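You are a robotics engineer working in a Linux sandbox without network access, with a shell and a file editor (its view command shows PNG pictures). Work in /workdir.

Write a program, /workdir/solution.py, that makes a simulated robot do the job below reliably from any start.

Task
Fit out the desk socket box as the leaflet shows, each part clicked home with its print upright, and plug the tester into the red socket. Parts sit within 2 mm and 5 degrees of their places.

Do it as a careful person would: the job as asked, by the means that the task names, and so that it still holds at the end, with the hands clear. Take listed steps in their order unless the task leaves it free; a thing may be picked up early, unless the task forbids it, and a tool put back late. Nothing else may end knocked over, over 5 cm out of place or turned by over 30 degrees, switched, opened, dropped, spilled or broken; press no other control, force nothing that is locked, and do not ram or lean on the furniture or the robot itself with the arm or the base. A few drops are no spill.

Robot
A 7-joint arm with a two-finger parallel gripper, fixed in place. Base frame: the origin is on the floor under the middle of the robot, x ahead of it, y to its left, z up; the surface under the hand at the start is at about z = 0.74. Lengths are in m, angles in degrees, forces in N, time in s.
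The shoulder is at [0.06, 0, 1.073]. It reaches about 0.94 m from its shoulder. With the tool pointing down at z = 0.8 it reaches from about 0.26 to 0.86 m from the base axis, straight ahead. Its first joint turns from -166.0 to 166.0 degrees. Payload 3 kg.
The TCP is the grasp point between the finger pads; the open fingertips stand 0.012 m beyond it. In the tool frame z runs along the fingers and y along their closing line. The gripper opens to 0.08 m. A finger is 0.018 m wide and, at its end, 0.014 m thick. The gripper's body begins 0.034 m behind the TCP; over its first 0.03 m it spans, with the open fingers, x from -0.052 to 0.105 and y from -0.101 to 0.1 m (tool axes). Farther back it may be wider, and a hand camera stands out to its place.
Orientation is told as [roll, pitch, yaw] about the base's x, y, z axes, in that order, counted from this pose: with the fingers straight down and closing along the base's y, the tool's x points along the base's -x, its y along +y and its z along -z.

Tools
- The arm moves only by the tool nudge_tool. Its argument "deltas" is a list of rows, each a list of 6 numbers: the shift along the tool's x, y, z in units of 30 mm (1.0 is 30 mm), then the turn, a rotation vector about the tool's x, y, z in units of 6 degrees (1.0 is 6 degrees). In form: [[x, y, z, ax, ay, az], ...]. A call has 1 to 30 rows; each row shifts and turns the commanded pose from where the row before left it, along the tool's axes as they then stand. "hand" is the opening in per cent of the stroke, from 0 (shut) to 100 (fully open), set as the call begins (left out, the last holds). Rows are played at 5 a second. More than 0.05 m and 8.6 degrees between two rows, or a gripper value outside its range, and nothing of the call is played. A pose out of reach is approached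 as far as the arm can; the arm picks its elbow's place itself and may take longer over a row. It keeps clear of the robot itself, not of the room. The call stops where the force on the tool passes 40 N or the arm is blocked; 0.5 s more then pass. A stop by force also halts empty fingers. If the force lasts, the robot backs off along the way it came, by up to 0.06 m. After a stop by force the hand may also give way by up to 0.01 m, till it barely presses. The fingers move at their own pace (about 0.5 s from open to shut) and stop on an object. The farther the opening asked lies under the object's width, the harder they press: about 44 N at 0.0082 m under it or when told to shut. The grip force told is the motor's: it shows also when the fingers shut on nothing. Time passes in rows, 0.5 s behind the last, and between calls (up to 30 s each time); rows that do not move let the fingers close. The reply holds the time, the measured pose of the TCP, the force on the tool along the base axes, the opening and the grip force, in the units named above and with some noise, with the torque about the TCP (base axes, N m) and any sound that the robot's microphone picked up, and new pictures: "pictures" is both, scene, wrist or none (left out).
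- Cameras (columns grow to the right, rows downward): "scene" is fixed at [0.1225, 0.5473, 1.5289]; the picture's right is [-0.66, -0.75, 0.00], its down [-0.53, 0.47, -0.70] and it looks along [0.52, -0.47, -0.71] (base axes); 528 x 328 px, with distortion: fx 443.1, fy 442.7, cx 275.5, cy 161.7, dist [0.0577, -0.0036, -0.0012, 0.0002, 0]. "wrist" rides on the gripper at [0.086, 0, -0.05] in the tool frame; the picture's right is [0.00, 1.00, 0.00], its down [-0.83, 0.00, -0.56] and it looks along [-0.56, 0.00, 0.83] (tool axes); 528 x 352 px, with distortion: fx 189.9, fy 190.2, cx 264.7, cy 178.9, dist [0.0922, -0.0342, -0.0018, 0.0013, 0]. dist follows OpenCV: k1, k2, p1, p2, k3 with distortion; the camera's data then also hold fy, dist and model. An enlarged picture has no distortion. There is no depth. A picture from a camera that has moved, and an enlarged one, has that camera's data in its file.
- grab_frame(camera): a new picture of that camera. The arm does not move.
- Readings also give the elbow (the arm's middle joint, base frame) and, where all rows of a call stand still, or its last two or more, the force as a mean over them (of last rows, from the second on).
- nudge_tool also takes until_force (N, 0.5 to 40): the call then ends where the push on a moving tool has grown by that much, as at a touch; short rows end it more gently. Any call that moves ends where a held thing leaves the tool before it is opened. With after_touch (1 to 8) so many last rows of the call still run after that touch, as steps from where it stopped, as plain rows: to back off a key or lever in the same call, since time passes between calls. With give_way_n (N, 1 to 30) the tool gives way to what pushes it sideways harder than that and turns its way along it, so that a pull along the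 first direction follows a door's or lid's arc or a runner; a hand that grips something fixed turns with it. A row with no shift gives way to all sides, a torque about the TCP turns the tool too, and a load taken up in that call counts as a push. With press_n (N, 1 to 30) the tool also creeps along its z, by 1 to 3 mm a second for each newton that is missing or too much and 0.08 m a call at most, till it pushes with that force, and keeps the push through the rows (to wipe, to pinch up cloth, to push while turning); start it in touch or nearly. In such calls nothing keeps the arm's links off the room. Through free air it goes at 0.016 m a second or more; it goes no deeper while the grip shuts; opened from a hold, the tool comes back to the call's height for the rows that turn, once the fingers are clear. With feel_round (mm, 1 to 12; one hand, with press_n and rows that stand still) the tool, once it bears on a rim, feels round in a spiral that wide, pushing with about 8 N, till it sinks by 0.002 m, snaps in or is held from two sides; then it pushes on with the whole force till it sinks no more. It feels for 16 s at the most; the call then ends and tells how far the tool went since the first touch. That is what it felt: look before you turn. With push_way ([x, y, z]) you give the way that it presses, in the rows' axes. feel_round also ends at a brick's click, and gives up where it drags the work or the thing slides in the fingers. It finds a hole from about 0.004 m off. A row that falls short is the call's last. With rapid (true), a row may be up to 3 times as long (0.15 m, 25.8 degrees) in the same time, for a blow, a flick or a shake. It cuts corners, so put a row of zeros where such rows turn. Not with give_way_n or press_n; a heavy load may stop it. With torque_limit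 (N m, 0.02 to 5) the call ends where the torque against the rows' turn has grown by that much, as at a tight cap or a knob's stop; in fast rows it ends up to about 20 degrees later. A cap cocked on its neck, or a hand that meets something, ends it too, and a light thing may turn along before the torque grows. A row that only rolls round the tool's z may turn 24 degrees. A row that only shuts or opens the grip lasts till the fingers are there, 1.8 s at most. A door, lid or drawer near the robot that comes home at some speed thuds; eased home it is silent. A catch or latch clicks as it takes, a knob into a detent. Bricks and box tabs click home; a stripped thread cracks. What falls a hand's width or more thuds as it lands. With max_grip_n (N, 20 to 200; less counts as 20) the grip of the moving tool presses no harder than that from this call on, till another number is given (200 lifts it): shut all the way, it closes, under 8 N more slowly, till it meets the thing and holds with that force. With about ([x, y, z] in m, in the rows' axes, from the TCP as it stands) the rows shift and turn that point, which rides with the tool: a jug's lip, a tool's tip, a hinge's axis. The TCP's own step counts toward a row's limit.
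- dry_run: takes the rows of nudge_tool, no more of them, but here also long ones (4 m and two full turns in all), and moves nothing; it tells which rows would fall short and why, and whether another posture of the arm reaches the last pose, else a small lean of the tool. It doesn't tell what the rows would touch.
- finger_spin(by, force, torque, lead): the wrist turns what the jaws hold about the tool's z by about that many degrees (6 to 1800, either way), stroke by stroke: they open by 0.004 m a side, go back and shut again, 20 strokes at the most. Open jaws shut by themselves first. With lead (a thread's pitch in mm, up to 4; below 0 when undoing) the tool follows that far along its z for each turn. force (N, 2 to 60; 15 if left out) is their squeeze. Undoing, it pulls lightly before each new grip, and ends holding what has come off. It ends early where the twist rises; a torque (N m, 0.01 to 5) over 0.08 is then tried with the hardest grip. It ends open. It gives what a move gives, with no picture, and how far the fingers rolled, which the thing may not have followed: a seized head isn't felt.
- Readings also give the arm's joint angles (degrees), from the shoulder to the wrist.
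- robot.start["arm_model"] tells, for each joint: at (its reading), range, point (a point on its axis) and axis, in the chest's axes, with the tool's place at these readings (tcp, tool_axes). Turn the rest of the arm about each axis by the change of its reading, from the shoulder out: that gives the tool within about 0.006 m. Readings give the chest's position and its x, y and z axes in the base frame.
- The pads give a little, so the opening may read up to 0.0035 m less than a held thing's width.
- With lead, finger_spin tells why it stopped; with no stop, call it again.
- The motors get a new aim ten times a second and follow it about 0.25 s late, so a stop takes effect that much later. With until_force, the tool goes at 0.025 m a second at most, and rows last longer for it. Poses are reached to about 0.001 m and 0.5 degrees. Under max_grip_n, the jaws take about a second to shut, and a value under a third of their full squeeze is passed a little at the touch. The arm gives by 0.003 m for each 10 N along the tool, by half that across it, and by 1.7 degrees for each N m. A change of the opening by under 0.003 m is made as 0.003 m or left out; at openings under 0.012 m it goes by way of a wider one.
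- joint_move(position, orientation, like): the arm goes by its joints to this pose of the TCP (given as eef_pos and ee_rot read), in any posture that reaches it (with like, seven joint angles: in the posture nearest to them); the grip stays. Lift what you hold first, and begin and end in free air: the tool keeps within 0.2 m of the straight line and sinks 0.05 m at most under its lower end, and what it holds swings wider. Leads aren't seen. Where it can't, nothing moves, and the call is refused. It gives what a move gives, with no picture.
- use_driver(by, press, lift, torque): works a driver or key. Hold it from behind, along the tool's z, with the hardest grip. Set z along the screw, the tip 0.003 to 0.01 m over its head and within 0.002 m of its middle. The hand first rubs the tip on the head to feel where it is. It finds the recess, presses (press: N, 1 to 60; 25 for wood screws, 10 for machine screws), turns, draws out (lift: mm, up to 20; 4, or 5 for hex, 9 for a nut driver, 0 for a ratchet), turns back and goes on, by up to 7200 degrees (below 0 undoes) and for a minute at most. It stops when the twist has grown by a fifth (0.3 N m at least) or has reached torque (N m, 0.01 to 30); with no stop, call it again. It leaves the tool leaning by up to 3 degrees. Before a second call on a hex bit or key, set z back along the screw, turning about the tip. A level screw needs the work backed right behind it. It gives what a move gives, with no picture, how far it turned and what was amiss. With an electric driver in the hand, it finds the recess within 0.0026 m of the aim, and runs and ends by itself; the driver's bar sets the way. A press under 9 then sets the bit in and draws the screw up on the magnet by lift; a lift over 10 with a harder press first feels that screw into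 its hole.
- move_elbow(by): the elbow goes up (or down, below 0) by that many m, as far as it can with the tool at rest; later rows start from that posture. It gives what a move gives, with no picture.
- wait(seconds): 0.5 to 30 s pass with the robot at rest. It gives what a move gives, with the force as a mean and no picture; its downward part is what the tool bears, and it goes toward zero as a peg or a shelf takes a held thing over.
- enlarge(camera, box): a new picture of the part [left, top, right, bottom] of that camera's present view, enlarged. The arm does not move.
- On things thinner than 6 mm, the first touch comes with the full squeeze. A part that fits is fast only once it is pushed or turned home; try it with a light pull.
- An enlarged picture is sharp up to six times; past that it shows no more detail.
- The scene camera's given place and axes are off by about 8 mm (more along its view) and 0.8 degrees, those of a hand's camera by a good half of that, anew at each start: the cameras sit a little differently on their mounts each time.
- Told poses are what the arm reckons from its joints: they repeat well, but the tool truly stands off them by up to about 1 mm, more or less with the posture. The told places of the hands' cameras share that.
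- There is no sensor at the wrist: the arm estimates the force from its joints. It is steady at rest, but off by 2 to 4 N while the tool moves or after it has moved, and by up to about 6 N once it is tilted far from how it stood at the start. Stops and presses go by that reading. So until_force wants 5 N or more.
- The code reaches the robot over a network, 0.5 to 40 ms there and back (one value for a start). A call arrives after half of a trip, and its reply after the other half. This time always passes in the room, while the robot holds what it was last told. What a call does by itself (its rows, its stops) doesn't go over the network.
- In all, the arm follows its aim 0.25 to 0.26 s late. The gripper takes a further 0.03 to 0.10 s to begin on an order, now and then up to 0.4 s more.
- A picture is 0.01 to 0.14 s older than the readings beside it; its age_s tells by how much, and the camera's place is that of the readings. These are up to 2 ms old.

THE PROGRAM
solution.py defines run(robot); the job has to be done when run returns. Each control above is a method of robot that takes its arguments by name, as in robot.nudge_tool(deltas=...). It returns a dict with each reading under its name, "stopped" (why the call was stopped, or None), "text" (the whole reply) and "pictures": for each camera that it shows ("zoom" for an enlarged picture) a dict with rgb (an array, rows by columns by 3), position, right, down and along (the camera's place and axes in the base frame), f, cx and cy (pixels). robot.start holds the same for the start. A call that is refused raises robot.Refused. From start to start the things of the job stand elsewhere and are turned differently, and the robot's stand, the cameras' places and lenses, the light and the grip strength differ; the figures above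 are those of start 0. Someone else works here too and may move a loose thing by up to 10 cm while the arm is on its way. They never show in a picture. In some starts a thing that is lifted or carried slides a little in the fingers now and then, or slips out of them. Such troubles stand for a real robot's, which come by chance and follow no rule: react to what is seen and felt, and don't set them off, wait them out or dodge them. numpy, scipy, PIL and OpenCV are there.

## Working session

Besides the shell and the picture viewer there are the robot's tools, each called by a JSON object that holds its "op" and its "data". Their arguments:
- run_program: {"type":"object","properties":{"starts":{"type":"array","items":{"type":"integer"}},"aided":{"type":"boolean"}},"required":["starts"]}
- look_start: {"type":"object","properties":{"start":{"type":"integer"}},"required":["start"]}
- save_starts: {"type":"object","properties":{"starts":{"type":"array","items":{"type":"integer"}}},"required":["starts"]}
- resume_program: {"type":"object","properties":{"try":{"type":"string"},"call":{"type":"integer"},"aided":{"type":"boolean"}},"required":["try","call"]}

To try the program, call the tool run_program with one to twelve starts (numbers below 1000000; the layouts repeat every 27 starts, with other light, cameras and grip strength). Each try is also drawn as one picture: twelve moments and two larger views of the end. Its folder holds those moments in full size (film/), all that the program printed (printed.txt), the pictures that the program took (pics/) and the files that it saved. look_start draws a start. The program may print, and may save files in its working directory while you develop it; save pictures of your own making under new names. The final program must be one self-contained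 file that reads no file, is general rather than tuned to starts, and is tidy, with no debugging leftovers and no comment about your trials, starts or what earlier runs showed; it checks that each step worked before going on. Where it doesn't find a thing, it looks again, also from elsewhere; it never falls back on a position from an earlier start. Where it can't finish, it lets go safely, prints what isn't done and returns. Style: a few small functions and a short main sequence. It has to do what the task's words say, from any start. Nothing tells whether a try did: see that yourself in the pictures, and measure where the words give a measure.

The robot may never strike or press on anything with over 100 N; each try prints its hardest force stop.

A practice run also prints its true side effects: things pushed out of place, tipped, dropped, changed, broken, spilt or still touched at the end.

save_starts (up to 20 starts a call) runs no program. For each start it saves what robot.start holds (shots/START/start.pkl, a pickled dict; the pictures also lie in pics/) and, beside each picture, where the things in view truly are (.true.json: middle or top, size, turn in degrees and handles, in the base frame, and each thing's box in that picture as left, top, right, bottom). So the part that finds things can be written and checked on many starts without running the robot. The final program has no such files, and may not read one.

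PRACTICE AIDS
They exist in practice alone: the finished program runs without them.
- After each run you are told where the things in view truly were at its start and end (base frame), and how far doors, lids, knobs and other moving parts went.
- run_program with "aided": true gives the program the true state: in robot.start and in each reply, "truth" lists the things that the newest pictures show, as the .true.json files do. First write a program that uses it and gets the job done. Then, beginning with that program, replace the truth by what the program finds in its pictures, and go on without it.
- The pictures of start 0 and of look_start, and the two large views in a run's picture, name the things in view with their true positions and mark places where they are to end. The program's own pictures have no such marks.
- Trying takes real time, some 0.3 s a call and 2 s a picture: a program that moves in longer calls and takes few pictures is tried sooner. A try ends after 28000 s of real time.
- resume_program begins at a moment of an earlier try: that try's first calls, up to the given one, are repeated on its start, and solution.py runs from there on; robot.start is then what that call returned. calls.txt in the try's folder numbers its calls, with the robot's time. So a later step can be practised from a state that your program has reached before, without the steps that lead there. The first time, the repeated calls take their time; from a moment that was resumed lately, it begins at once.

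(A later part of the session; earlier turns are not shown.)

View /workdir/tmp/m.png

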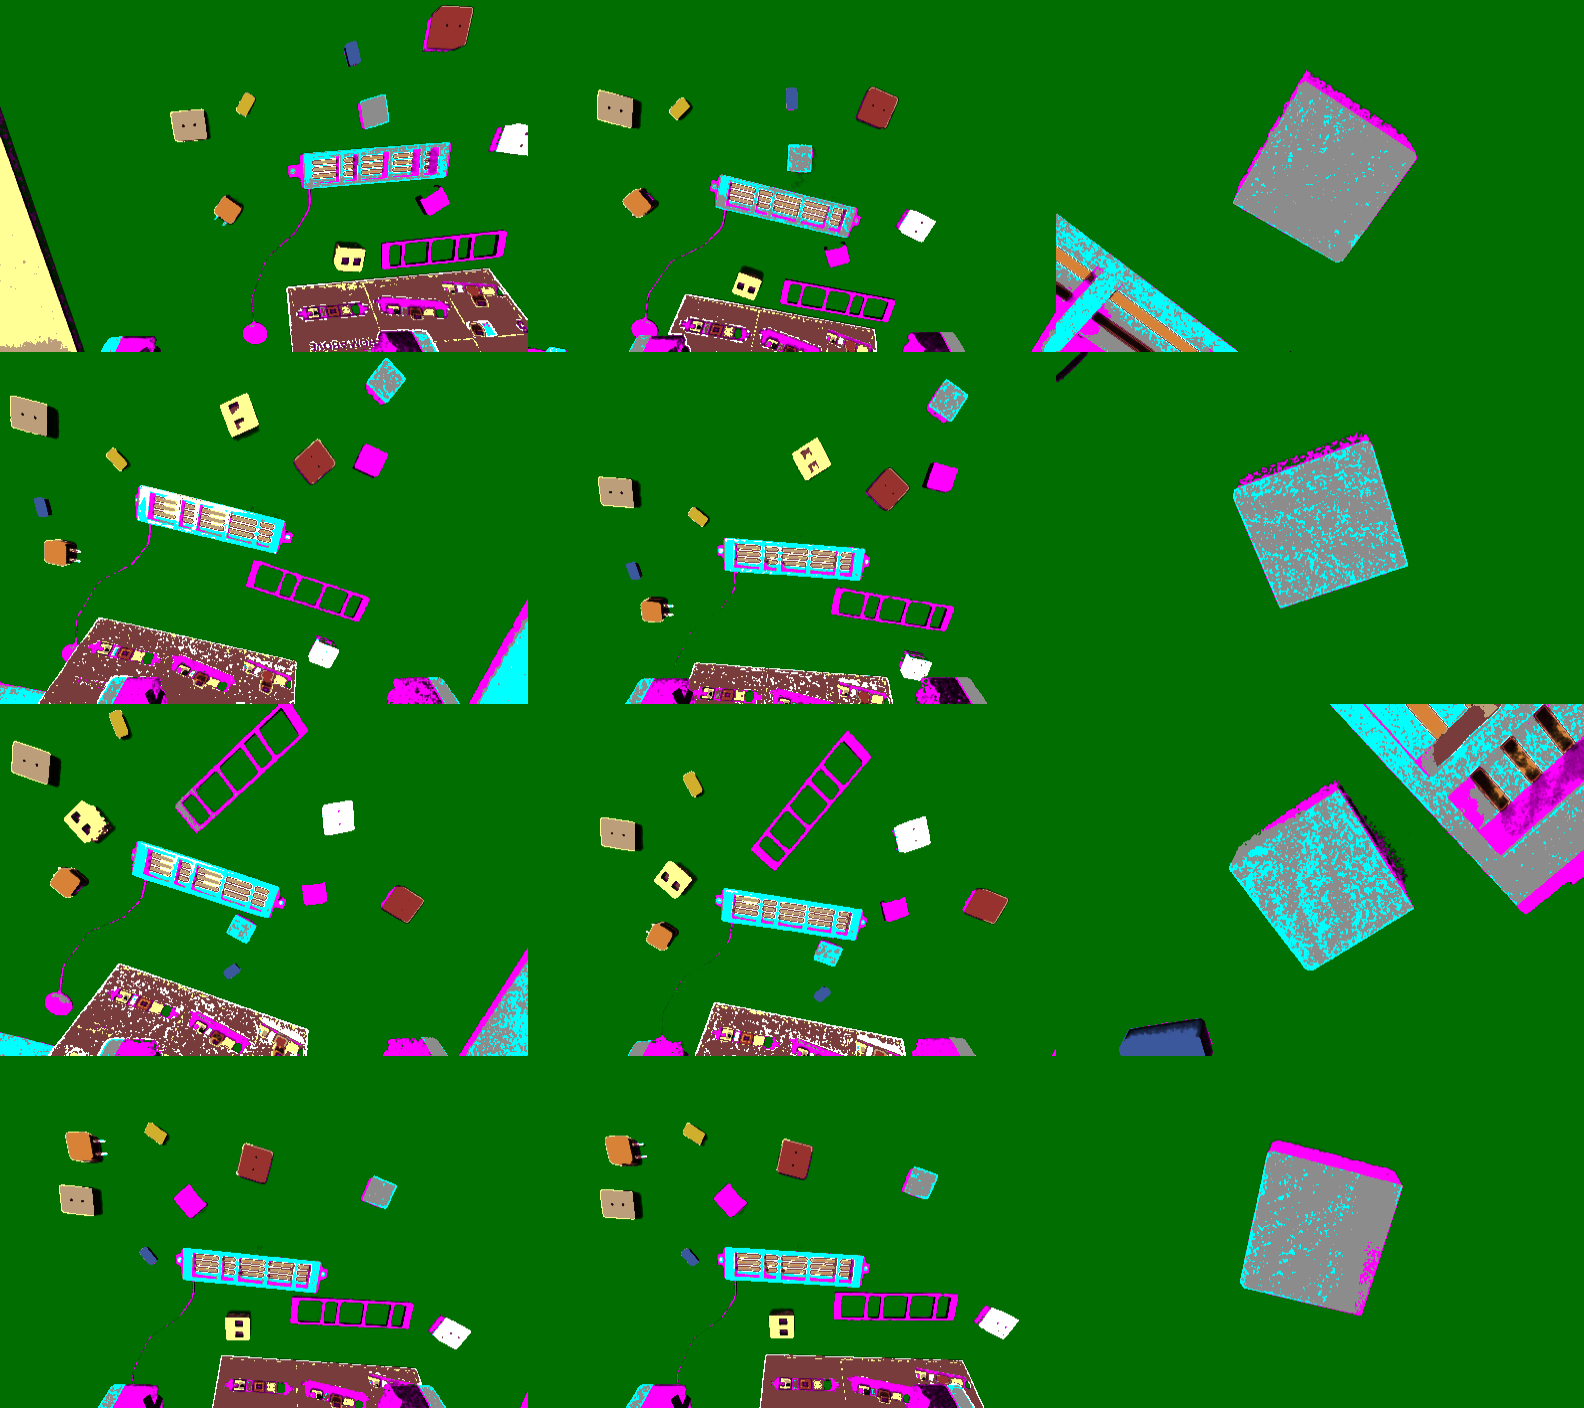

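```bash
cd /workdir && cat build.sh && wc -l src/*.py && cat src/10_geom.py src/20_arm.py src/30_eye.py
```

```text
#!/bin/bash
cd /workdir; cat src/[0-9][0-9]_*.py "$@" > solution.py; python3 -m py_compile solution.py && wc -l solution.py
   96 src/10_geom.py
  133 src/20_arm.py
  129 src/30_eye.py
  152 src/40_things.py
  248 src/50_fit.py
   76 src/60_desk.py
  132 src/70_plan.py
  126 src/80_cell.py
   47 src/base0.py
   28 src/exp.py
   43 src/kin0.py
 1210 total
"""Fit out the desk socket box: five modules, two jacks, the bezel, then the tester.

Every thing is found by fitting its model to wrist-camera pictures. Parts that lie on their side
are stood up on the wooden block and taken again from above. A pose is a 4 x 4 matrix in the base
frame, lengths are in m and angles in degrees unless a name says otherwise.
"""
import collections
import itertools

import cv2
import numpy as np
from scipy.spatial import ConvexHull
from scipy.spatial.transform import Rotation

MM = 0.001
X, Y, Z = np.eye(3)
DESK_GUESS = 0.74


class Setback(Exception):
    """A step did not work, and has to be looked at anew."""


# ---------------------------------------------------------------- poses

def pose(rotation=np.eye(3), place=(0, 0, 0)):
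    rotation, place = np.asarray(rotation, float), np.asarray(place, float)
    T = np.zeros(np.broadcast_shapes(rotation.shape[:-2], place.shape[:-1]) + (4, 4))
    T[..., :3, :3], T[..., :3, 3], T[..., 3, 3] = rotation, place, 1
    return T


def shift(place):
    return pose(place=place)


def spin(vector):
    """Rotation matrices of rotation vectors in radians."""
    vector = np.asarray(vector, float)
    return Rotation.from_rotvec(vector.reshape(-1, 3)).as_matrix().reshape(vector.shape + (3,))


def turn(axis, angle):
    return pose(spin(np.radians(angle)[..., None] * axis))


def inverse(T):
    R = np.swapaxes(T[..., :3, :3], -1, -2)
    return pose(R, -(R @ T[..., :3, 3:])[..., 0])


def carry(T, points):
    return points @ np.swapaxes(T[..., :3, :3], -1, -2) + T[..., None, :3, 3]


def moved(T, step):
    """T shifted by step[:3] and turned about its own origin by step[3:] (radians), in outer axes."""
    return pose(spin(step[..., 3:]) @ T[..., :3, :3], T[..., :3, 3] + step[..., :3])


def step_between(A, B):
    return np.r_[B[:3, 3] - A[:3, 3], Rotation.from_matrix(B[:3, :3] @ A[:3, :3].T).as_rotvec()]


def gap(A, B):
    """Distance and angle between two poses."""
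    step = step_between(A, B)
    return np.linalg.norm(step[:3]), np.degrees(np.linalg.norm(step[3:]))


def raised(T, height):
    return shift(height * Z) @ T


def unit(v):
    return v / (np.linalg.norm(v, axis=-1, keepdims=True) + 1e-12)


def bearing(v):
    return np.degrees(np.arctan2(v[..., 1], v[..., 0]))


def grid(*axes):
    return np.stack(np.meshgrid(*axes, indexing='ij'), -1).reshape(-1, len(axes)).astype(float)


SIGNS = grid([-1, 1], [-1, 1], [-1, 1])
QUARTER_TURNS = pose(Rotation.create_group('O').as_matrix().round())
POINTING_DOWN = pose(np.diag([-1.0, 1.0, -1.0]))


def hand_turn(yaw, tilt=0.0):
    """The tool's attitude. A positive tilt lifts the camera's side of the hand."""
    return turn(Z, yaw) @ turn(Y, tilt) @ POINTING_DOWN


# ---------------------------------------------------------------- the arm

def told_pose(reply):
    rotation = Rotation.from_euler('xyz', reply['ee_rot'], degrees=True).as_matrix()
    return pose(rotation, reply['eef_pos']) @ POINTING_DOWN


def angle_about(axis, start, end):
    return np.arctan2(np.cross(start, end) @ axis, (start * end).sum(-1) - (start @ axis) * (end @ axis))


def two_turns(outer, inner, start, end, branch):
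    """Angles about two square axes that take start to end; NaN where there are none."""
    a, b = end @ outer, start @ inner
    rest = (start * start).sum(-1) - a * a - b * b
    c = branch * np.sqrt(np.where(rest > 0, rest, np.nan))
    middle = a[:, None] * outer + b[:, None] * inner + c[:, None] * np.cross(outer, inner)
    return angle_about(outer, middle, end), angle_about(inner, start, middle)


class Kinematics:
    """The arm's joints, from the model that comes with the start."""

    def __init__(self, start):
        model, chest = start['arm_model'], pose(np.array(start['chest axes']).T, start['chest position'])
        self.zero = np.array(model['at'])
        self.low, self.high = np.array(model['range']).T
        self.points = carry(chest, np.array(model['point']))
        self.axes = unit(np.array(model['axis']) @ chest[:3, :3].T)
        self.home = told_pose(start)
        self.shoulder, self.wrist = self.points[1], self.points[5]

    def joint(self, i, radians):
        K = np.cross(np.eye(3), self.axes[i])
        R = np.eye(3) + np.sin(radians)[:, None, None] * K + (1 - np.cos(radians))[:, None, None] * (K @ K)
        return pose(R, self.points[i] - R @ self.points[i])

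    def forward(self, postures):
        """The tool's poses, and the centres of balls that cover the wrist and forearm."""
        T = np.eye(4)
        for i, angles in enumerate(np.radians(postures - self.zero).T):
            T = T @ self.joint(i, angles)
            if i == 4:
                balls = [(0, 0), (0, 0.08), (0.09, 0.07), (0.18, 0.04), (0.27, 0)]
                forearm = carry(T, np.array([self.wrist - a * self.axes[4] + b * self.axes[5] for a, b in balls]))
        T = T @ self.home
        return T, np.concatenate([forearm, carry(T, np.outer([-0.135, -0.18, -0.24], Z))], 1)

    def postures(self, T):
        """Joint angles that reach T, one row for each of many angles of the last joint."""
        last, wrist_branch, shoulder_branch = grid(np.arange(self.low[6], self.high[6], 3), [-1, 1], [-1, 1]).T
        q7 = np.radians(last - self.zero[6])
        chain = T @ inverse(self.home) @ self.joint(6, -q7)
        shoulder = carry(inverse(chain), self.shoulder[None])[:, 0] - self.wrist
        axis = self.axes[3]
        upper, fore = self.shoulder - self.points[3], self.wrist - self.points[3]
        cosine = (upper @ upper + fore @ fore - (shoulder ** 2).sum(1)) / (2 * np.sqrt(upper @ upper * (fore @ fore)))
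        stretched = np.radians(self.zero[3]) - (angle_about(axis, -upper, fore) % (2 * np.pi))
        q4 = np.pi - np.arccos(np.where(abs(cosine) < 1, cosine, np.nan)) + stretched - np.radians(self.zero[3])
        bent = carry(self.joint(3, -q4), self.shoulder[None])[:, 0] - self.wrist
        q5, q6 = two_turns(self.axes[4], self.axes[5], shoulder, bent, wrist_branch)
        R = (chain @ self.joint(5, -q6) @ self.joint(4, -q5) @ self.joint(3, -q4))[:, :3, :3]
        q1, q2 = two_turns(self.axes[0], self.axes[1], np.tile(self.axes[2], (len(R), 1)), R @ self.axes[2],
                           shoulder_branch)
        R = (self.joint(1, -q2) @ self.joint(0, -q1))[:, :3, :3] @ R
        q3 = angle_about(self.axes[2], self.axes[3], R @ self.axes[3])
        middle = (self.low + self.high) / 2
        q = (np.degrees(np.c_[q1, q2, q3, q4, q5, q6, q7]) + self.zero - middle + 180) % 360 - 180 + middle
        return q[((q > self.low + 5) & (q < self.high - 5)).all(1)]

    def solve(self, T, near=None):
        """The easiest posture for T and its strain, or None. With near, one that is close to that."""
        q = self.postures(T)
        if not len(q):
            return None, np.inf
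        slack = np.minimum(q - self.low, self.high - q)
        strain = ((np.maximum(25 - slack, 0) / 15) ** 2).sum(1) + (q[:, 2] / 45) ** 2 + (q[:, 4] / 110) ** 4
        strain += (np.maximum(42 - q[:, 3], 0) / 10) ** 2 + (np.maximum(12 - q[:, 5], 0) / 15) ** 2
        best = np.argmin(strain if near is None else strain + (((q - near) / 15) ** 2).sum(1))
        return q[best], strain[best]


class Arm:
    """The robot's motions. aim is the commanded pose, tool the measured one."""

    def __init__(self, robot):
        self.robot = robot
        self.kinematics = Kinematics(robot.start)
        self.sounds = []
        self.read(robot.start)
        self.aim = self.tool

    def read(self, reply):
        self.tool, self.posture = told_pose(reply), np.array(reply['joint angles'])
        self.force, self.width = np.array(reply['force']), reply['grip_width']
        self.stopped = reply['stopped']
        if reply.get('heard'):
            self.sounds.append(str(reply['heard']))
        if self.stopped:
            self.aim = self.tool

    def glide(self, target, pace=0.03, **options):
        """A straight move at pace m a row. False if something stopped it."""
        distance, angle = gap(self.aim, target)
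        count = int(max(distance / pace, angle / 7)) + 1
        step = step_between(self.aim, target) / count
        for first in range(0, count, 30):
            rows = []
            for _ in range(min(30, count - first)):
                R = self.aim[:3, :3]
                rows.append(np.r_[step[:3] @ R / 0.03, np.degrees(step[3:] @ R) / 6].tolist())
                self.aim = moved(self.aim, step)
            self.read(self.robot.nudge_tool(deltas=rows, **options))
            if self.stopped:
                return False
        return True

    def swing(self, target, posture):
        """A move by the joints. False if something stopped it."""
        angles = Rotation.from_matrix((target @ POINTING_DOWN)[:3, :3]).as_euler('xyz', degrees=True)
        try:
            reply = self.robot.joint_move(position=target[:3, 3].tolist(), orientation=angles.tolist(),
                                          like=posture.tolist())
        except self.robot.Refused as refusal:
            raise Setback(f'the arm finds no way: {refusal}') from None
        self.aim = target
        self.read(reply)
        return not self.stopped

    def grip(self, width):
        self.read(self.robot.nudge_tool(deltas=[[0] * 6], hand=float(np.clip(width / 0.08, 0, 1)) * 100))


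# ---------------------------------------------------------------- pictures

COLOURS = dict(desk=(109, 130, 109), white=(188, 184, 174), red=(152, 50, 46), cream=(200, 189, 165),
               grey=(141, 140, 140), black=(54, 55, 54), yellow=(208, 175, 45), blue=(60, 88, 156),
               orange=(216, 130, 56), wood=(189, 158, 122), metal=(177, 176, 173), paper=(163, 153, 141))
DESK_TONES = [(114, 130, 114), (109, 130, 109), (103, 130, 104), (97, 130, 99)]
DESK_GLOW = np.array([0.95, 1.05, 0.95])


def camera_pose(picture):
    axes = np.c_[picture['right'], picture['down'], picture['along']]
    return pose(Rotation.from_matrix(axes).as_matrix(), picture['position'])


def sample(image, uv):
    """The image's values at pixel places uv (any shape, 2)."""
    flat = np.resize(np.clip(uv, -1, 1e4).astype(np.float32), (uv.size // 2048 + 1, 1024, 2))
    values = cv2.remap(image, flat, None, cv2.INTER_LINEAR, borderMode=cv2.BORDER_REPLICATE)
    return values.reshape((-1,) + image.shape[2:])[:uv.size // 2].reshape(uv.shape[:-1] + image.shape[2:])


def finger_solids(tool, width):
    pieces = [((0, 7, 2), (9.5, 8, 10.5)), ((0, 14, -22), (13, 13, 15))]
    return [(tool @ shift((np.array(middle) * MM + width / 2 * Y) * [1, side, 1]), np.array(half) * MM)
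            for middle, half in pieces for side in (-1, 1)]


def solids_of(things, but=None):
    """The things that have been found, each as a pose and a half size."""
    return [(thing.pose, thing.half) for thing in things if thing is not but and thing.pose is not None]


class View:
    """One enlarged picture of the wrist camera, with the fingers as they then stood."""

    def __init__(self, eye, picture):
        self.eye, self.fingers = eye, finger_solids(eye.arm.tool, eye.arm.width)
        self.told = camera_pose(picture)
        self.f, self.centre = picture['f'], np.array([picture['cx'], picture['cy']])
        self.image = cv2.GaussianBlur(picture['rgb'].astype(np.float32), (0, 0), 0.6)
        self.size = np.array(self.image.shape[1::-1])
        self.likenesses = {}

    @property
    def camera(self):
        return self.told @ self.eye.correction

    def pixels(self, points):
        """Where points of the camera's own frame are seen."""
        return points[..., :2] / np.maximum(points[..., 2:], 0.005) * self.f + self.centre

    def project(self, points):
        return self.pixels(carry(inverse(self.camera), points))

    def pixel_size(self, point):
        return np.linalg.norm(point - self.camera[:3, 3]) / self.f

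    def shows(self, points, clear_of=()):
        """Which points lie in the picture, and outside the outlines of these solids."""
        uv = self.project(points)
        inside = ((uv > 3) & (uv < self.size - 4)).all(-1)
        if clear_of:
            mask = np.zeros(self.size[::-1], np.float32)
            for T, half in clear_of:
                cv2.fillConvexPoly(mask, cv2.convexHull(self.project(carry(T, SIGNS * half)).astype(np.int32)), 1)
            inside &= sample(mask, uv) < 0.5
        return inside

    def likeness(self, colour):
        """From 0 to 1 at each pixel: how well a top face of this colour explains it, against all else."""
        if not self.likenesses:
            pixels = (self.image * self.eye.balance).reshape(-1, 3).T
            power = (pixels ** 2).sum(0) + 1.2e-4 * (pixels.sum(0) + 150) ** 2

            def misfit(looks, dimmest, brightest):
                looks = np.float32(looks)
                dot, square = looks @ pixels, (looks ** 2).sum(1, keepdims=True)
                light = np.clip(dot / square, dimmest, brightest)
                return (power - light * (2 * dot - light * square)).min(0)

            colours = {name: np.array(rgb) for name, rgb in COLOURS.items()}
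            misfits = {name: misfit([rgb, 0.8 * rgb + 0.2 * rgb.max(), 0.65 * rgb + 0.35 * rgb.max()][:2 + (np.ptp(rgb) > 90)], 0.55, 1.5)
                       for name, rgb in colours.items()}
            misfits['desk'] = misfit(DESK_TONES, 0.3, 1.6)
            best = np.min([*misfits.values(), misfit([rgb * DESK_GLOW for rgb in colours.values()], 0.15, 0.5)], 0)
            self.likenesses = {name: (best / value).reshape(self.size[::-1]) for name, value in misfits.items()}
        return self.likenesses[colour]


class Eye:
    """The wrist camera. correction is how it truly sits, as seen from its told place."""

    def __init__(self, robot, arm, things):
        self.robot, self.arm, self.things = robot, arm, things
        self.lens = robot.start['pictures']['wrist']
        self.size = np.array(self.lens['rgb'].shape[1::-1])
        self.mount = inverse(arm.tool) @ camera_pose(self.lens)
        self.correction, self.balance = np.eye(4), np.ones(3, np.float32)

    def enlarge(self, low, high):
        reply = self.robot.enlarge(camera='wrist', box=[int(v) for v in (*low, *high)])
        return View(self, reply['pictures']['zoom'])

    def wide(self):
        return self.enlarge((0, 0), self.size)

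    def look(self, points):
        """A picture that these points just fit into."""
        q = carry(inverse(self.arm.tool @ self.mount @ self.correction), points)
        xy = np.clip(q[:, :2] / np.maximum(q[:, 2:], 0.02), -1.3, 1.3)
        square, (k1, k2) = (xy ** 2).sum(1, keepdims=True), self.lens['dist'][:2]
        uv = xy * (1 + k1 * square + k2 * square ** 2) * self.lens['f'] + [self.lens['cx'], self.lens['cy']]
        size = self.size * np.clip((np.ptp(uv, axis=0) / self.size).max(), 0.17, 1)
        low = np.clip((uv.min(0) + uv.max(0) - size) / 2, 0, self.size - size)
        return self.enlarge(low, low + size)

    def balance_on_desk(self, view):
        pixels = view.image.reshape(-1, 3)
        green = pixels[(pixels[:, 1] > 1.12 * pixels[:, 0]) & (pixels[:, 1] > pixels[:, 2])]
        if len(green) > len(pixels) / 20:
            self.balance = np.float32(COLOURS['desk'] / np.percentile(green, 70, axis=0))

    def tool_pose(self, attitude, point, distance, above_centre=12.0):
        """The tool's pose from which the point is seen, so many degrees above the picture's centre."""
        camera = attitude @ self.mount
        ray = (camera @ turn(X, above_centre))[..., :3, 2]
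        return shift(point - distance * ray - camera[..., :3, 3]) @ attitude
```

```bash
cd /workdir && cat src/40_things.py src/50_fit.py
```

```text
# ---------------------------------------------------------------- the things (sizes in mm)

HOLE, INK, ROCKER = 0.22, (24, 24, 24), (45, 115, 68)


def rectangle(x, y, width, height):
    return np.array([[-1, -1], [1, -1], [1, 1], [-1, 1]]) * [width / 2, height / 2] + [x, y]


def disc(x, y, radius, sides=12):
    angles = np.linspace(0, 2 * np.pi, sides, endpoint=False)
    return radius * np.c_[np.cos(angles), np.sin(angles)] + [x, y]


def stack(*levels):
    """The corners of a solid, from its outlines at some heights."""
    return np.vstack([np.c_[outline, np.full(len(outline), z)] for outline, z in levels])


def chamfered(size, inset, rise):
    x, y, z = size
    full = rectangle(0, 0, x, y)
    return stack((full, z / 2), (full, rise - z / 2), (rectangle(0, 0, x - 2 * inset, y - 2 * inset), -z / 2))


def rounded(size, radius):
    octant = unit(grid([0, 1], [0, 1], [0, 1])[1:]) * radius + np.array(size) / 2 - radius
    return (SIGNS[:, None] * octant).reshape(-1, 3)


def within(outline, points):
    sides, offsets = np.roll(outline, -1, 0) - outline, points[:, None, :2] - outline
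    return (sides[:, 0] * offsets[..., 1] > sides[:, 1] * offsets[..., 0]).all(1)


def solid_edges(corners):
    """Each edge of a convex solid, with the normals of the faces that meet there."""
    hull = ConvexHull(corners)
    for face, neighbours in enumerate(hull.neighbors):
        for k, other in enumerate(neighbours):
            normals = hull.equations[[face, other], :3]
            if face < other and normals[0] @ normals[1] < 0.999:
                yield (*corners[np.delete(hull.simplices[face], k)], *normals)


class Mark:
    """A print or a hole in a thing's top. Its colour is one of its own, a shade of the thing's, or none."""

    def __init__(self, outline, colour=None, rise=0.0, sharp=True):
        self.outline, self.colour, self.rise, self.sharp = outline, colour, rise, sharp


class Thing:
    """A block with its print on top (z), reading upright along y, and its pose once it is found."""

    def __init__(self, name, size, colour, marks=(), body=None, pins=(), dark_foot=False):
        self.name, self.colour, self.marks, self.dark_foot = name, colour, marks, dark_foot
        self.half = np.array(size) / 2 * MM
        self.corners = np.vstack([SIGNS * size / 2, *pins]) * MM
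        self.pose = None
        self.long = size[0] > 200
        self.handles = [(np.zeros(3), self.half)] + self.long * [(np.zeros(3), np.array([30.1, 4, size[2] / 2]) * MM)]
        self.attitudes = [Q for Q in QUARTER_TURNS if Q[2, 2] > 0 or not (self.long or colour == 'wood')]
        self.lookalikes = [Q for Q in self.attitudes if abs(abs(Q[:3, :3]) @ size - size).max() < 4.5]
        self.lay_edges(size, [SIGNS * size / 2 if body is None else body, *pins])
        self.lay_skin(np.array(size, float))

    def lay_edges(self, size, solids):
        edges = [edge for solid in solids for edge in solid_edges(solid)]
        for mark in self.marks:
            loop = stack((mark.outline, size[2] / 2 + mark.rise))
            edges += [(a, b, Z, Z) for a, b in zip(loop, np.roll(loop, -1, 0)) if mark.sharp]
        rows, spacing = [], np.sqrt(max(size)) / 2
        for a, b, *normals in edges:
            count = int(np.linalg.norm(b - a) / spacing + 0.65)
            rows += [((a + (b - a) * (k + 0.5) / count) * MM, unit(b - a), *normals) for k in range(count)]
        self.edges = np.array(rows)

    def lay_skin(self, size):
        """Points all over the faces in a mixed order, with their colours."""
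        self.faces, body = [], np.array(COLOURS[self.colour], float)
        self.spacing = np.sqrt(size[0] * size[1]) / 40
        for normal in np.vstack([np.eye(3), -np.eye(3)]):
            ticks = [[n * s / 2] if n else np.linspace(1.5 - s / 2, s / 2 - 1.5, int(s / self.spacing) + 1)
                     for n, s in zip(normal, size)]
            points = np.random.default_rng(0).permutation(grid(*ticks))
            colours = np.tile(body, (len(points), 1))
            if self.dark_foot:
                colours[points[:, 2] < 0] = (73, 75, 78)
            for mark in self.marks if normal[2] > 0 else ():
                inside = within(mark.outline, points)
                colours[inside] = mark.colour * body if np.isscalar(mark.colour) else mark.colour or np.nan
                points[inside, 2] = size[2] / 2 + mark.rise
            known = ~np.isnan(colours[:, 0])
            self.faces.append((normal, points[known] * MM, colours[known]))

    def outline(self, T, margin):
        return carry(T, SIGNS * (abs(self.corners).max(0) + margin))

    def foot(self, T):
        return carry(T, self.corners)[:, 2].min()

    def resting(self, T, floor):
        """T, lifted or lowered until the thing stands on that height."""
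        return raised(T, floor - self.foot(T))


BAYS = dict(switch=(-95.0, 23.5), white=(-53.1, 46), red=(0.0, 46), charger=(41.8, 23.5), data=(83.7, 46))
JACK_HOLES = dict(yellow=(-11.2, 3.0), blue=(11.2, 3.0))
PIN_PLACES, PIN_LENGTH = (-9.5, 9.5), 19


def make_module(name, width, colour, marks, dark_foot=False):
    size = (width, 44.8, 42)
    return Thing(name, size, colour, marks, chamfered(size, 1.3, 1.9), dark_foot=dark_foot)


def make_jack(colour):
    size = (14.5, 16.6, 30.5)
    marks = [Mark(rectangle(0, 1.9, 11.6, 8.2), INK), Mark(rectangle(0, -3.75, 5.6, 3.1), INK)]
    return Thing(colour + ' jack', size, colour, marks, chamfered(size, 1, 1.5))


def make_things():
    holes = [Mark(disc(x, 0, 3.1), HOLE) for x in PIN_PLACES]
    pins = [stack((disc(x, 0, 2.4, 8), -18), (disc(x, 0, 2.4, 8), -34), (disc(x, 0, 1.2, 8), -18 - PIN_LENGTH))
            for x in PIN_PLACES]
    light = (190, 200, 190)
    return dict(
        box=Thing('box', (244, 58, 40), 'metal', [Mark(rectangle(x, 0, w, 46)) for x, w in BAYS.values()]),
        block=Thing('wooden block', (54, 44, 25), 'wood', holes),
        leaflet=Thing('leaflet', (422, 302, 3), 'paper'),
        bezel=Thing('bezel', (244, 58, 12), 'black', [Mark(rectangle(x, 0, w + 0.8, 46.6)) for x, w in BAYS.values()]),
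        white=make_module('white socket', 44.8, 'white', holes, dark_foot=True),
        red=make_module('red socket', 44.8, 'red', holes, dark_foot=True),
        data=make_module('data module', 44.8, 'cream',
                         [Mark(rectangle(x, y, 15.4, 17.4), 0.28) for x, y in JACK_HOLES.values()]
                         + [Mark(rectangle(0, -14, 22, 6), 0.72, sharp=False)]),
        charger=make_module('charger', 22.3, 'grey',
                            [Mark(rectangle(0, 10, 14, 6), (20, 25, 40)), Mark(rectangle(0, -2.8, 10, 3.6), INK),
                             Mark(rectangle(0, -13.5, 15, 5), 0.62, sharp=False)]),
        switch=make_module('switch', 22.3, 'black',
                           [Mark(rectangle(0, 0, 16, 30), ROCKER, 2), Mark(rectangle(0, 7.75, 2, 7.5), light, 2),
                            Mark(disc(0, -7.5, 3.5), light, 2), Mark(disc(0, -7.5, 2.2), ROCKER, 2, sharp=False)]),
        yellow=make_jack('yellow'),
        blue=make_jack('blue'),
        tester=Thing('tester', (38, 34, 36), 'orange',
                     [Mark(rectangle(0, 0, 29, 25), (30, 30, 30)),
                      Mark(rectangle(0, -6.25, 20, 5.5), (90, 90, 90), sharp=False)],
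                     rounded((38, 34, 36), 4.2), pins))


# ---------------------------------------------------------------- fitting models to pictures

def slack(shifts, turns, axes=np.eye(3)):
    """How firmly a fit holds to its first guess: the leeway in mm and degrees along these axes."""
    return np.kron(np.eye(2), axes.T) / np.r_[np.multiply(shifts, MM), np.radians(turns)][:, None]


FLAT = slack([30, 30, 0.5], [0.1, 0.1, 30])
FREE = slack([30, 30, 15], [20, 20, 30])
MOUNT = slack([4, 4, 4], [0.6, 0.6, 0.6])


def unhidden(origin, points, solids):
    """Which points are seen from origin past the solids, given as (pose, half size)."""
    back, halves = inverse(np.array([T for T, _ in solids])), np.array([half for _, half in solids])[:, None]
    start = carry(back, origin[None])
    way = carry(back, points) - start + 1e-9
    middle, spread = -start / way, halves / abs(way)
    enter, leave = (middle - spread).max(2), (middle + spread).min(2)
    return ~((enter < leave) & (enter < 1) & (leave > 0)).any(0)


def seen(view, thing, T, points):
    """Which of these points of the thing at T the view shows."""
    origin, reach = view.camera[:3, 3], np.linalg.norm(thing.corners, axis=1).max()
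    ray, solids = unit(T[:3, 3] - origin), [(T, np.maximum(thing.half - 2.2 * MM, 0))]
    for other, half in view.fingers + solids_of(view.eye.things, thing):
        offset = other[:3, 3] - origin
        if offset @ offset - (offset @ ray) ** 2 < (reach + np.sqrt(half @ half)) ** 2:
            solids.append((other, half))
    return view.shows(points) & unhidden(origin, points, solids)


class Edges:
    """The points of a thing's edges that a view shows, and where the picture has edges near them."""

    def __init__(self, view, thing, T):
        self.view = view
        points = carry(T, thing.edges[:, 0])
        normals = thing.edges[:, 2:] @ T[:3, :3].T
        facing = (normals * unit(view.camera[:3, 3] - points)[:, None]).sum(2)
        crease = (normals[:, 0] * normals[:, 1]).sum(1)
        drawn = (facing.min(1) < 0) | (crease < 0.5) | (crease > 0.999) & (facing[:, 0] > 0.2)
        self.model = thing.edges[(facing.max(1) > 0) & drawn & seen(view, thing, T, points)]
        self.pixel = view.pixel_size(T[:3, 3])

    def drawn(self, T):
        """The points in the picture, with the directions along and across their edges."""
        points = carry(T, self.model[:, 0])
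        uv = self.view.project(points)
        along = unit(self.view.project(points + self.model[:, 1] @ T[:3, :3].T * MM) - uv)
        return uv, along, along[:, ::-1] * [-1, 1]

    def contrast(self, T, offsets, span):
        """For each offset of the thing, how much contrast lies across its edges."""
        step = self.drawn(T)[2] * max(span / self.pixel, 0.8)
        uv = self.view.project(carry(T, self.model[:, 0]) + offsets[:, None])
        jump = np.linalg.norm(sample(self.view.image, uv + step) - sample(self.view.image, uv - step), axis=2)
        return (jump / (jump + 25)).sum(1)

    def match(self, T, reach):
        view, (uv, along, self.across) = self.view, self.drawn(T)
        self.reach = max(reach / self.pixel, 2.0)
        steps = np.arange(-np.ceil(self.reach) - 2, self.reach + 2.1, 0.5 if self.reach < 8 else 1.0)
        lines = uv[:, None] + steps[:, None] * self.across[:, None]
        profile = sample(view.image, lines + np.array([-1.5, 0, 1.5])[:, None, None, None] * along[:, None]).mean(0)
        slope = np.linalg.norm(profile[:, 2:] - profile[:, :-2], axis=2) / (steps[2] - steps[0])
        before, peak, after = slope[:, :-2], slope[:, 1:-1], slope[:, 2:]
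        places = steps[2:-2] + (steps[1] - steps[0]) / 2 * (before - after) / np.minimum(before - 2 * peak + after, -1e-6)
        merit = ((peak >= after) & (peak > before) & (peak > 2.2)) * np.sqrt(np.minimum(peak, 25))
        merit *= np.exp(-(steps[2:-2] / self.reach) ** 2 * 1.5)
        self.found = merit.max(1) > 0
        self.offset = places[np.arange(len(uv)), merit.argmax(1)] * self.found
        self.target = uv + self.offset[:, None] * self.across

    def equations(self, T, tolerance):
        """Weighted misfits, and how they change with the thing's pose and the camera's."""
        camera, points = self.view.camera, carry(T, self.model[:, 0])
        q = carry(inverse(camera), points)
        misfit = ((self.target - self.view.pixels(q)) * self.across).sum(1)
        g = np.c_[self.across, -(self.across * q[:, :2]).sum(1) / q[:, 2]] * self.view.f / q[:, 2:]
        outer = g @ camera[:3, :3].T
        noise = max(np.hypot(0.4, 0.15 * MM / self.pixel), self.reach / 5) * tolerance
        weight = self.found / np.sqrt((noise ** 2 + misfit ** 2) * (1 + len(q) / 40))
        return np.c_[outer, np.cross(points - T[:3, 3], outer), -g, -np.cross(q, g), misfit] * weight[:, None]

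    def support(self, T):
        self.match(T, 0.8 * MM)
        return self.found / (1 + (self.offset / np.hypot(0.7, 0.5 * MM / self.pixel)) ** 4)


def edges_in(views, thing, T):
    return [edges for edges in (Edges(view, thing, T) for view in views) if len(edges.model)]


def improved(T, guess, stiffness, sets, eye=None, tolerance=1.0):
    """One least-squares step for a pose and, given the eye, for that eye's correction too."""
    count, rows = 6, [edges.equations(T, tolerance) for edges in sets]
    rows.append(np.c_[stiffness, np.zeros((6, 6)), -stiffness @ step_between(guess, T)])
    if eye:
        count = 12
        rows.append(np.c_[np.zeros((6, 6)), MOUNT, -MOUNT @ step_between(np.eye(4), eye.correction)])
    rows = np.vstack(rows)
    step = np.linalg.solve(rows[:, :count].T @ rows[:, :count], rows[:, :count].T @ rows[:, 12])
    if eye:
        eye.correction = eye.correction @ moved(np.eye(4), step[6:])
    return moved(T, step[:6])


def slide(thing, T, views, reach, axes=(X, Y)):
    """T, shifted along two axes by up to reach to where the thing's edges meet the most contrast."""
    ticks = np.linspace(-reach, reach, 21)
    offsets = grid(ticks, ticks) @ axes
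    contrast = sum(edges.contrast(T, offsets, reach / 12) for edges in edges_in(views, thing, T))
    return shift(offsets[np.argmax((contrast + 1) * (1 - 0.1 * (offsets ** 2).sum(1) / reach ** 2))]) @ T


def refine(thing, guess, views, stiffness, reach=3 * MM, start=None):
    """The pose near guess at which the thing's edges lie on the pictures' edges."""
    T = guess if start is None else start
    for k, radius in enumerate(np.geomspace(reach, MM, 5)):
        if k in (0, 2):
            sets = edges_in(views, thing, T)
        for edges in sets:
            edges.match(T, radius)
        for _ in range(3):
            T = improved(T, guess, stiffness, sets)
    return T


def calibrate(thing, views):
    """Correct the camera's mount so that all views agree on the thing's pose."""
    guess = T = thing.pose
    sets = []
    for view in views:
        alone = refine(thing, slide(thing, guess, [view], 8 * MM), [view], slack([30, 30, 3], [1, 1, 5]))
        for edges in edges_in([view], thing, alone):
            edges.match(alone, MM)
            sets.append(edges)
    for tolerance in np.geomspace(10, 1, 15):
        T = improved(T, guess, slack([30, 30, 5], [0.1, 0.1, 30]), sets, views[0].eye, tolerance)
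    thing.pose = T


def skin_match(thing, T, views):
    """From 0 to 1: how well the faces show the thing's colour and print, each in its own light."""
    total, weight = 0.0, 1e-9
    for view, (normal, points, colours) in itertools.product(views, thing.faces):
        normal, middle = T[:3, :3] @ normal, carry(T, normal[None] * thing.half)[0]
        facing, pixel = normal @ unit(view.camera[:3, 3] - middle), view.pixel_size(middle)
        if facing < 0.15:
            continue
        share = min(1, facing * (thing.spacing * MM / pixel) ** 2)
        points = carry(T, points[:int(len(points) * share) + 1])
        shown = np.flatnonzero(seen(view, thing, T, points))
        if len(shown) > 5:
            uv, colours = view.project(points[shown]), colours[shown]
            found, plain = sample(view.image, uv) * view.eye.balance, (colours == COLOURS[thing.colour]).all(1)
            light = np.clip(np.median(found.sum(1) / colours.sum(1)), 0.2 + 0.35 * max(normal[2], 0), 1.6)
            error = np.log((found + 25) / (light * colours + 25))
            error -= np.clip(np.median(error, axis=0), -0.4, 0.4)
            match = 1 / (1 + ((error - 0.6 * error.mean(1, keepdims=True)) ** 2).sum(1) / 0.2 ** 2)
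            hue = sample(view.likeness(thing.colour), uv)[plain].mean() if plain.any() and normal[2] > 0.7 else 0.8
            area = facing / share / pixel
            total, weight = total + area * match.sum() * (0.3 + 0.7 * hue), weight + area * len(shown)
    return total / weight


def edge_match(thing, T, views):
    """From 0 to 1: the share of the thing's edges that the pictures bear out."""
    sets = edges_in(views, thing, T)
    return sum(edges.support(T).sum() for edges in sets) / (sum(len(edges.model) for edges in sets) + 3)


def quality(thing, T, views):
    """From 0 to 1: how well the thing at T explains the pictures."""
    return edge_match(thing, T, views) ** 0.5 * skin_match(thing, T, views) ** 0.5


def best_of(thing, poses, views):
    return max(((quality(thing, T, views), T) for T in poses), key=lambda fit: fit[0])


def right_way_round(thing, T, views, stiffness=FLAT):
    """The quality and pose of the best among the attitudes that have about the same outline as T."""
    poses = [thing.resting(T @ Q, thing.foot(T)) for Q in thing.lookalikes]
    poses.sort(key=lambda T: -quality(thing, T, views))
    return best_of(thing, [refine(thing, T, views, stiffness) for T in poses[:4]], views)


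def colour_map(view, thing, places, floor, top):
    """How much each place seems covered by the thing, with its top at that height, and whether the view tells."""
    like = view.likeness(thing.colour)
    low, high = (np.c_[places, np.full(len(places), z)] for z in (floor, top))
    covered = 1 - 0.6 * sample(view.likeness('desk'), view.project(low))
    return sample(like, view.project(high)) * covered, view.shows(high, view.fingers)


def footprint_kernel(thing, half, yaw, cell):
    count = int((np.hypot(*half[:2]) + 8 * MM) / cell)
    ticks = np.arange(-count, count + 1) * cell
    local = abs(grid(ticks, ticks) @ turn(Z, yaw)[:2, :2])
    outside = (local - half[:2]).max(1)
    inner = np.clip(0.5 - outside / cell, 0, 1)
    ring = (1 - inner) * (outside < 7 * MM)
    if any(mark.colour is None for mark in thing.marks):
        inner *= outside > -6 * MM
    return (inner / inner.sum() - ring / ring.sum()).reshape(len(ticks), -1).astype(np.float32)


def footprints(thing, views, centre, radius, floor, taken, count):
    """The likeliest poses of a thing that rests on the floor height, by its colour alone."""
    cell, yaws = (3 * MM, np.arange(0, 180, 2.5)) if thing.long else (2 * MM, np.arange(0, 180, 11.25))
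    ticks = np.arange(-radius - thing.half.max(), radius + thing.half.max(), cell)
    places, peaks = grid(ticks, ticks) + centre[:2], []
    free = np.ones(len(places), bool)
    for T, half in taken:
        free &= (abs((places - T[:2, 3]) @ T[:2, :2]) > half[:2] + 3 * MM).any(1)
    for attitude in {abs(Q[2, :3]).argmax(): Q for Q in thing.attitudes}.values():
        half = abs(attitude[:3, :3]) @ thing.half
        top = floor + 2 * half[2]
        maps = [colour_map(view, thing, places, floor, top) for view in views]
        filled = sum(like * shown for like, shown in maps) / np.maximum(sum(shown for _, shown in maps), 1)
        filled = (filled * free).reshape(len(ticks), -1).astype(np.float32)
        if not thing.long and thing.colour != 'black':
            filled = cv2.morphologyEx(filled, cv2.MORPH_CLOSE, cv2.getStructuringElement(cv2.MORPH_ELLIPSE, (11, 11)))
        scores = np.array([cv2.filter2D(filled, -1, footprint_kernel(thing, half, yaw, cell)).ravel() for yaw in yaws])
        best = scores.max(0)
        for _ in range(count):
            k = best.argmax()
            peaks.append((best[k], shift([*places[k], floor + half[2]]) @ turn(Z, yaws[scores[:, k].argmax()]) @ attitude))
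            best[np.linalg.norm(places - places[k], axis=1) < 0.02] = -1
    return [T for score, T in sorted(peaks, key=lambda peak: -peak[0])[:count] if score > 0.1]


def search(thing, views, centre, radius, floor, taken=()):
    """The quality and pose of the thing, if it rests on the floor height within radius of centre."""
    fits = []
    for T in footprints(thing, views, centre, radius, floor, taken, 3 if thing.long else 5):
        near = sorted(views, key=lambda view: view.pixel_size(T[:3, 3]) / (view.shows(thing.outline(T, 0)).mean() + 0.01))[:2]
        for start in [T, T @ turn(Z, 180)] if thing.long else [T]:
            start = slide(thing, start, near, (18 if thing.long else 6) * MM)
            fits.append((*best_of(thing, [refine(thing, start, near, FLAT)], near), near))
    fits.sort(key=lambda fit: -fit[0])
    fits = [right_way_round(thing, T, near) for score, T, near in fits[:2] if score > 0.7 * fits[0][0]]
    return max(fits, key=lambda fit: fit[0], default=(0.0, None))
```

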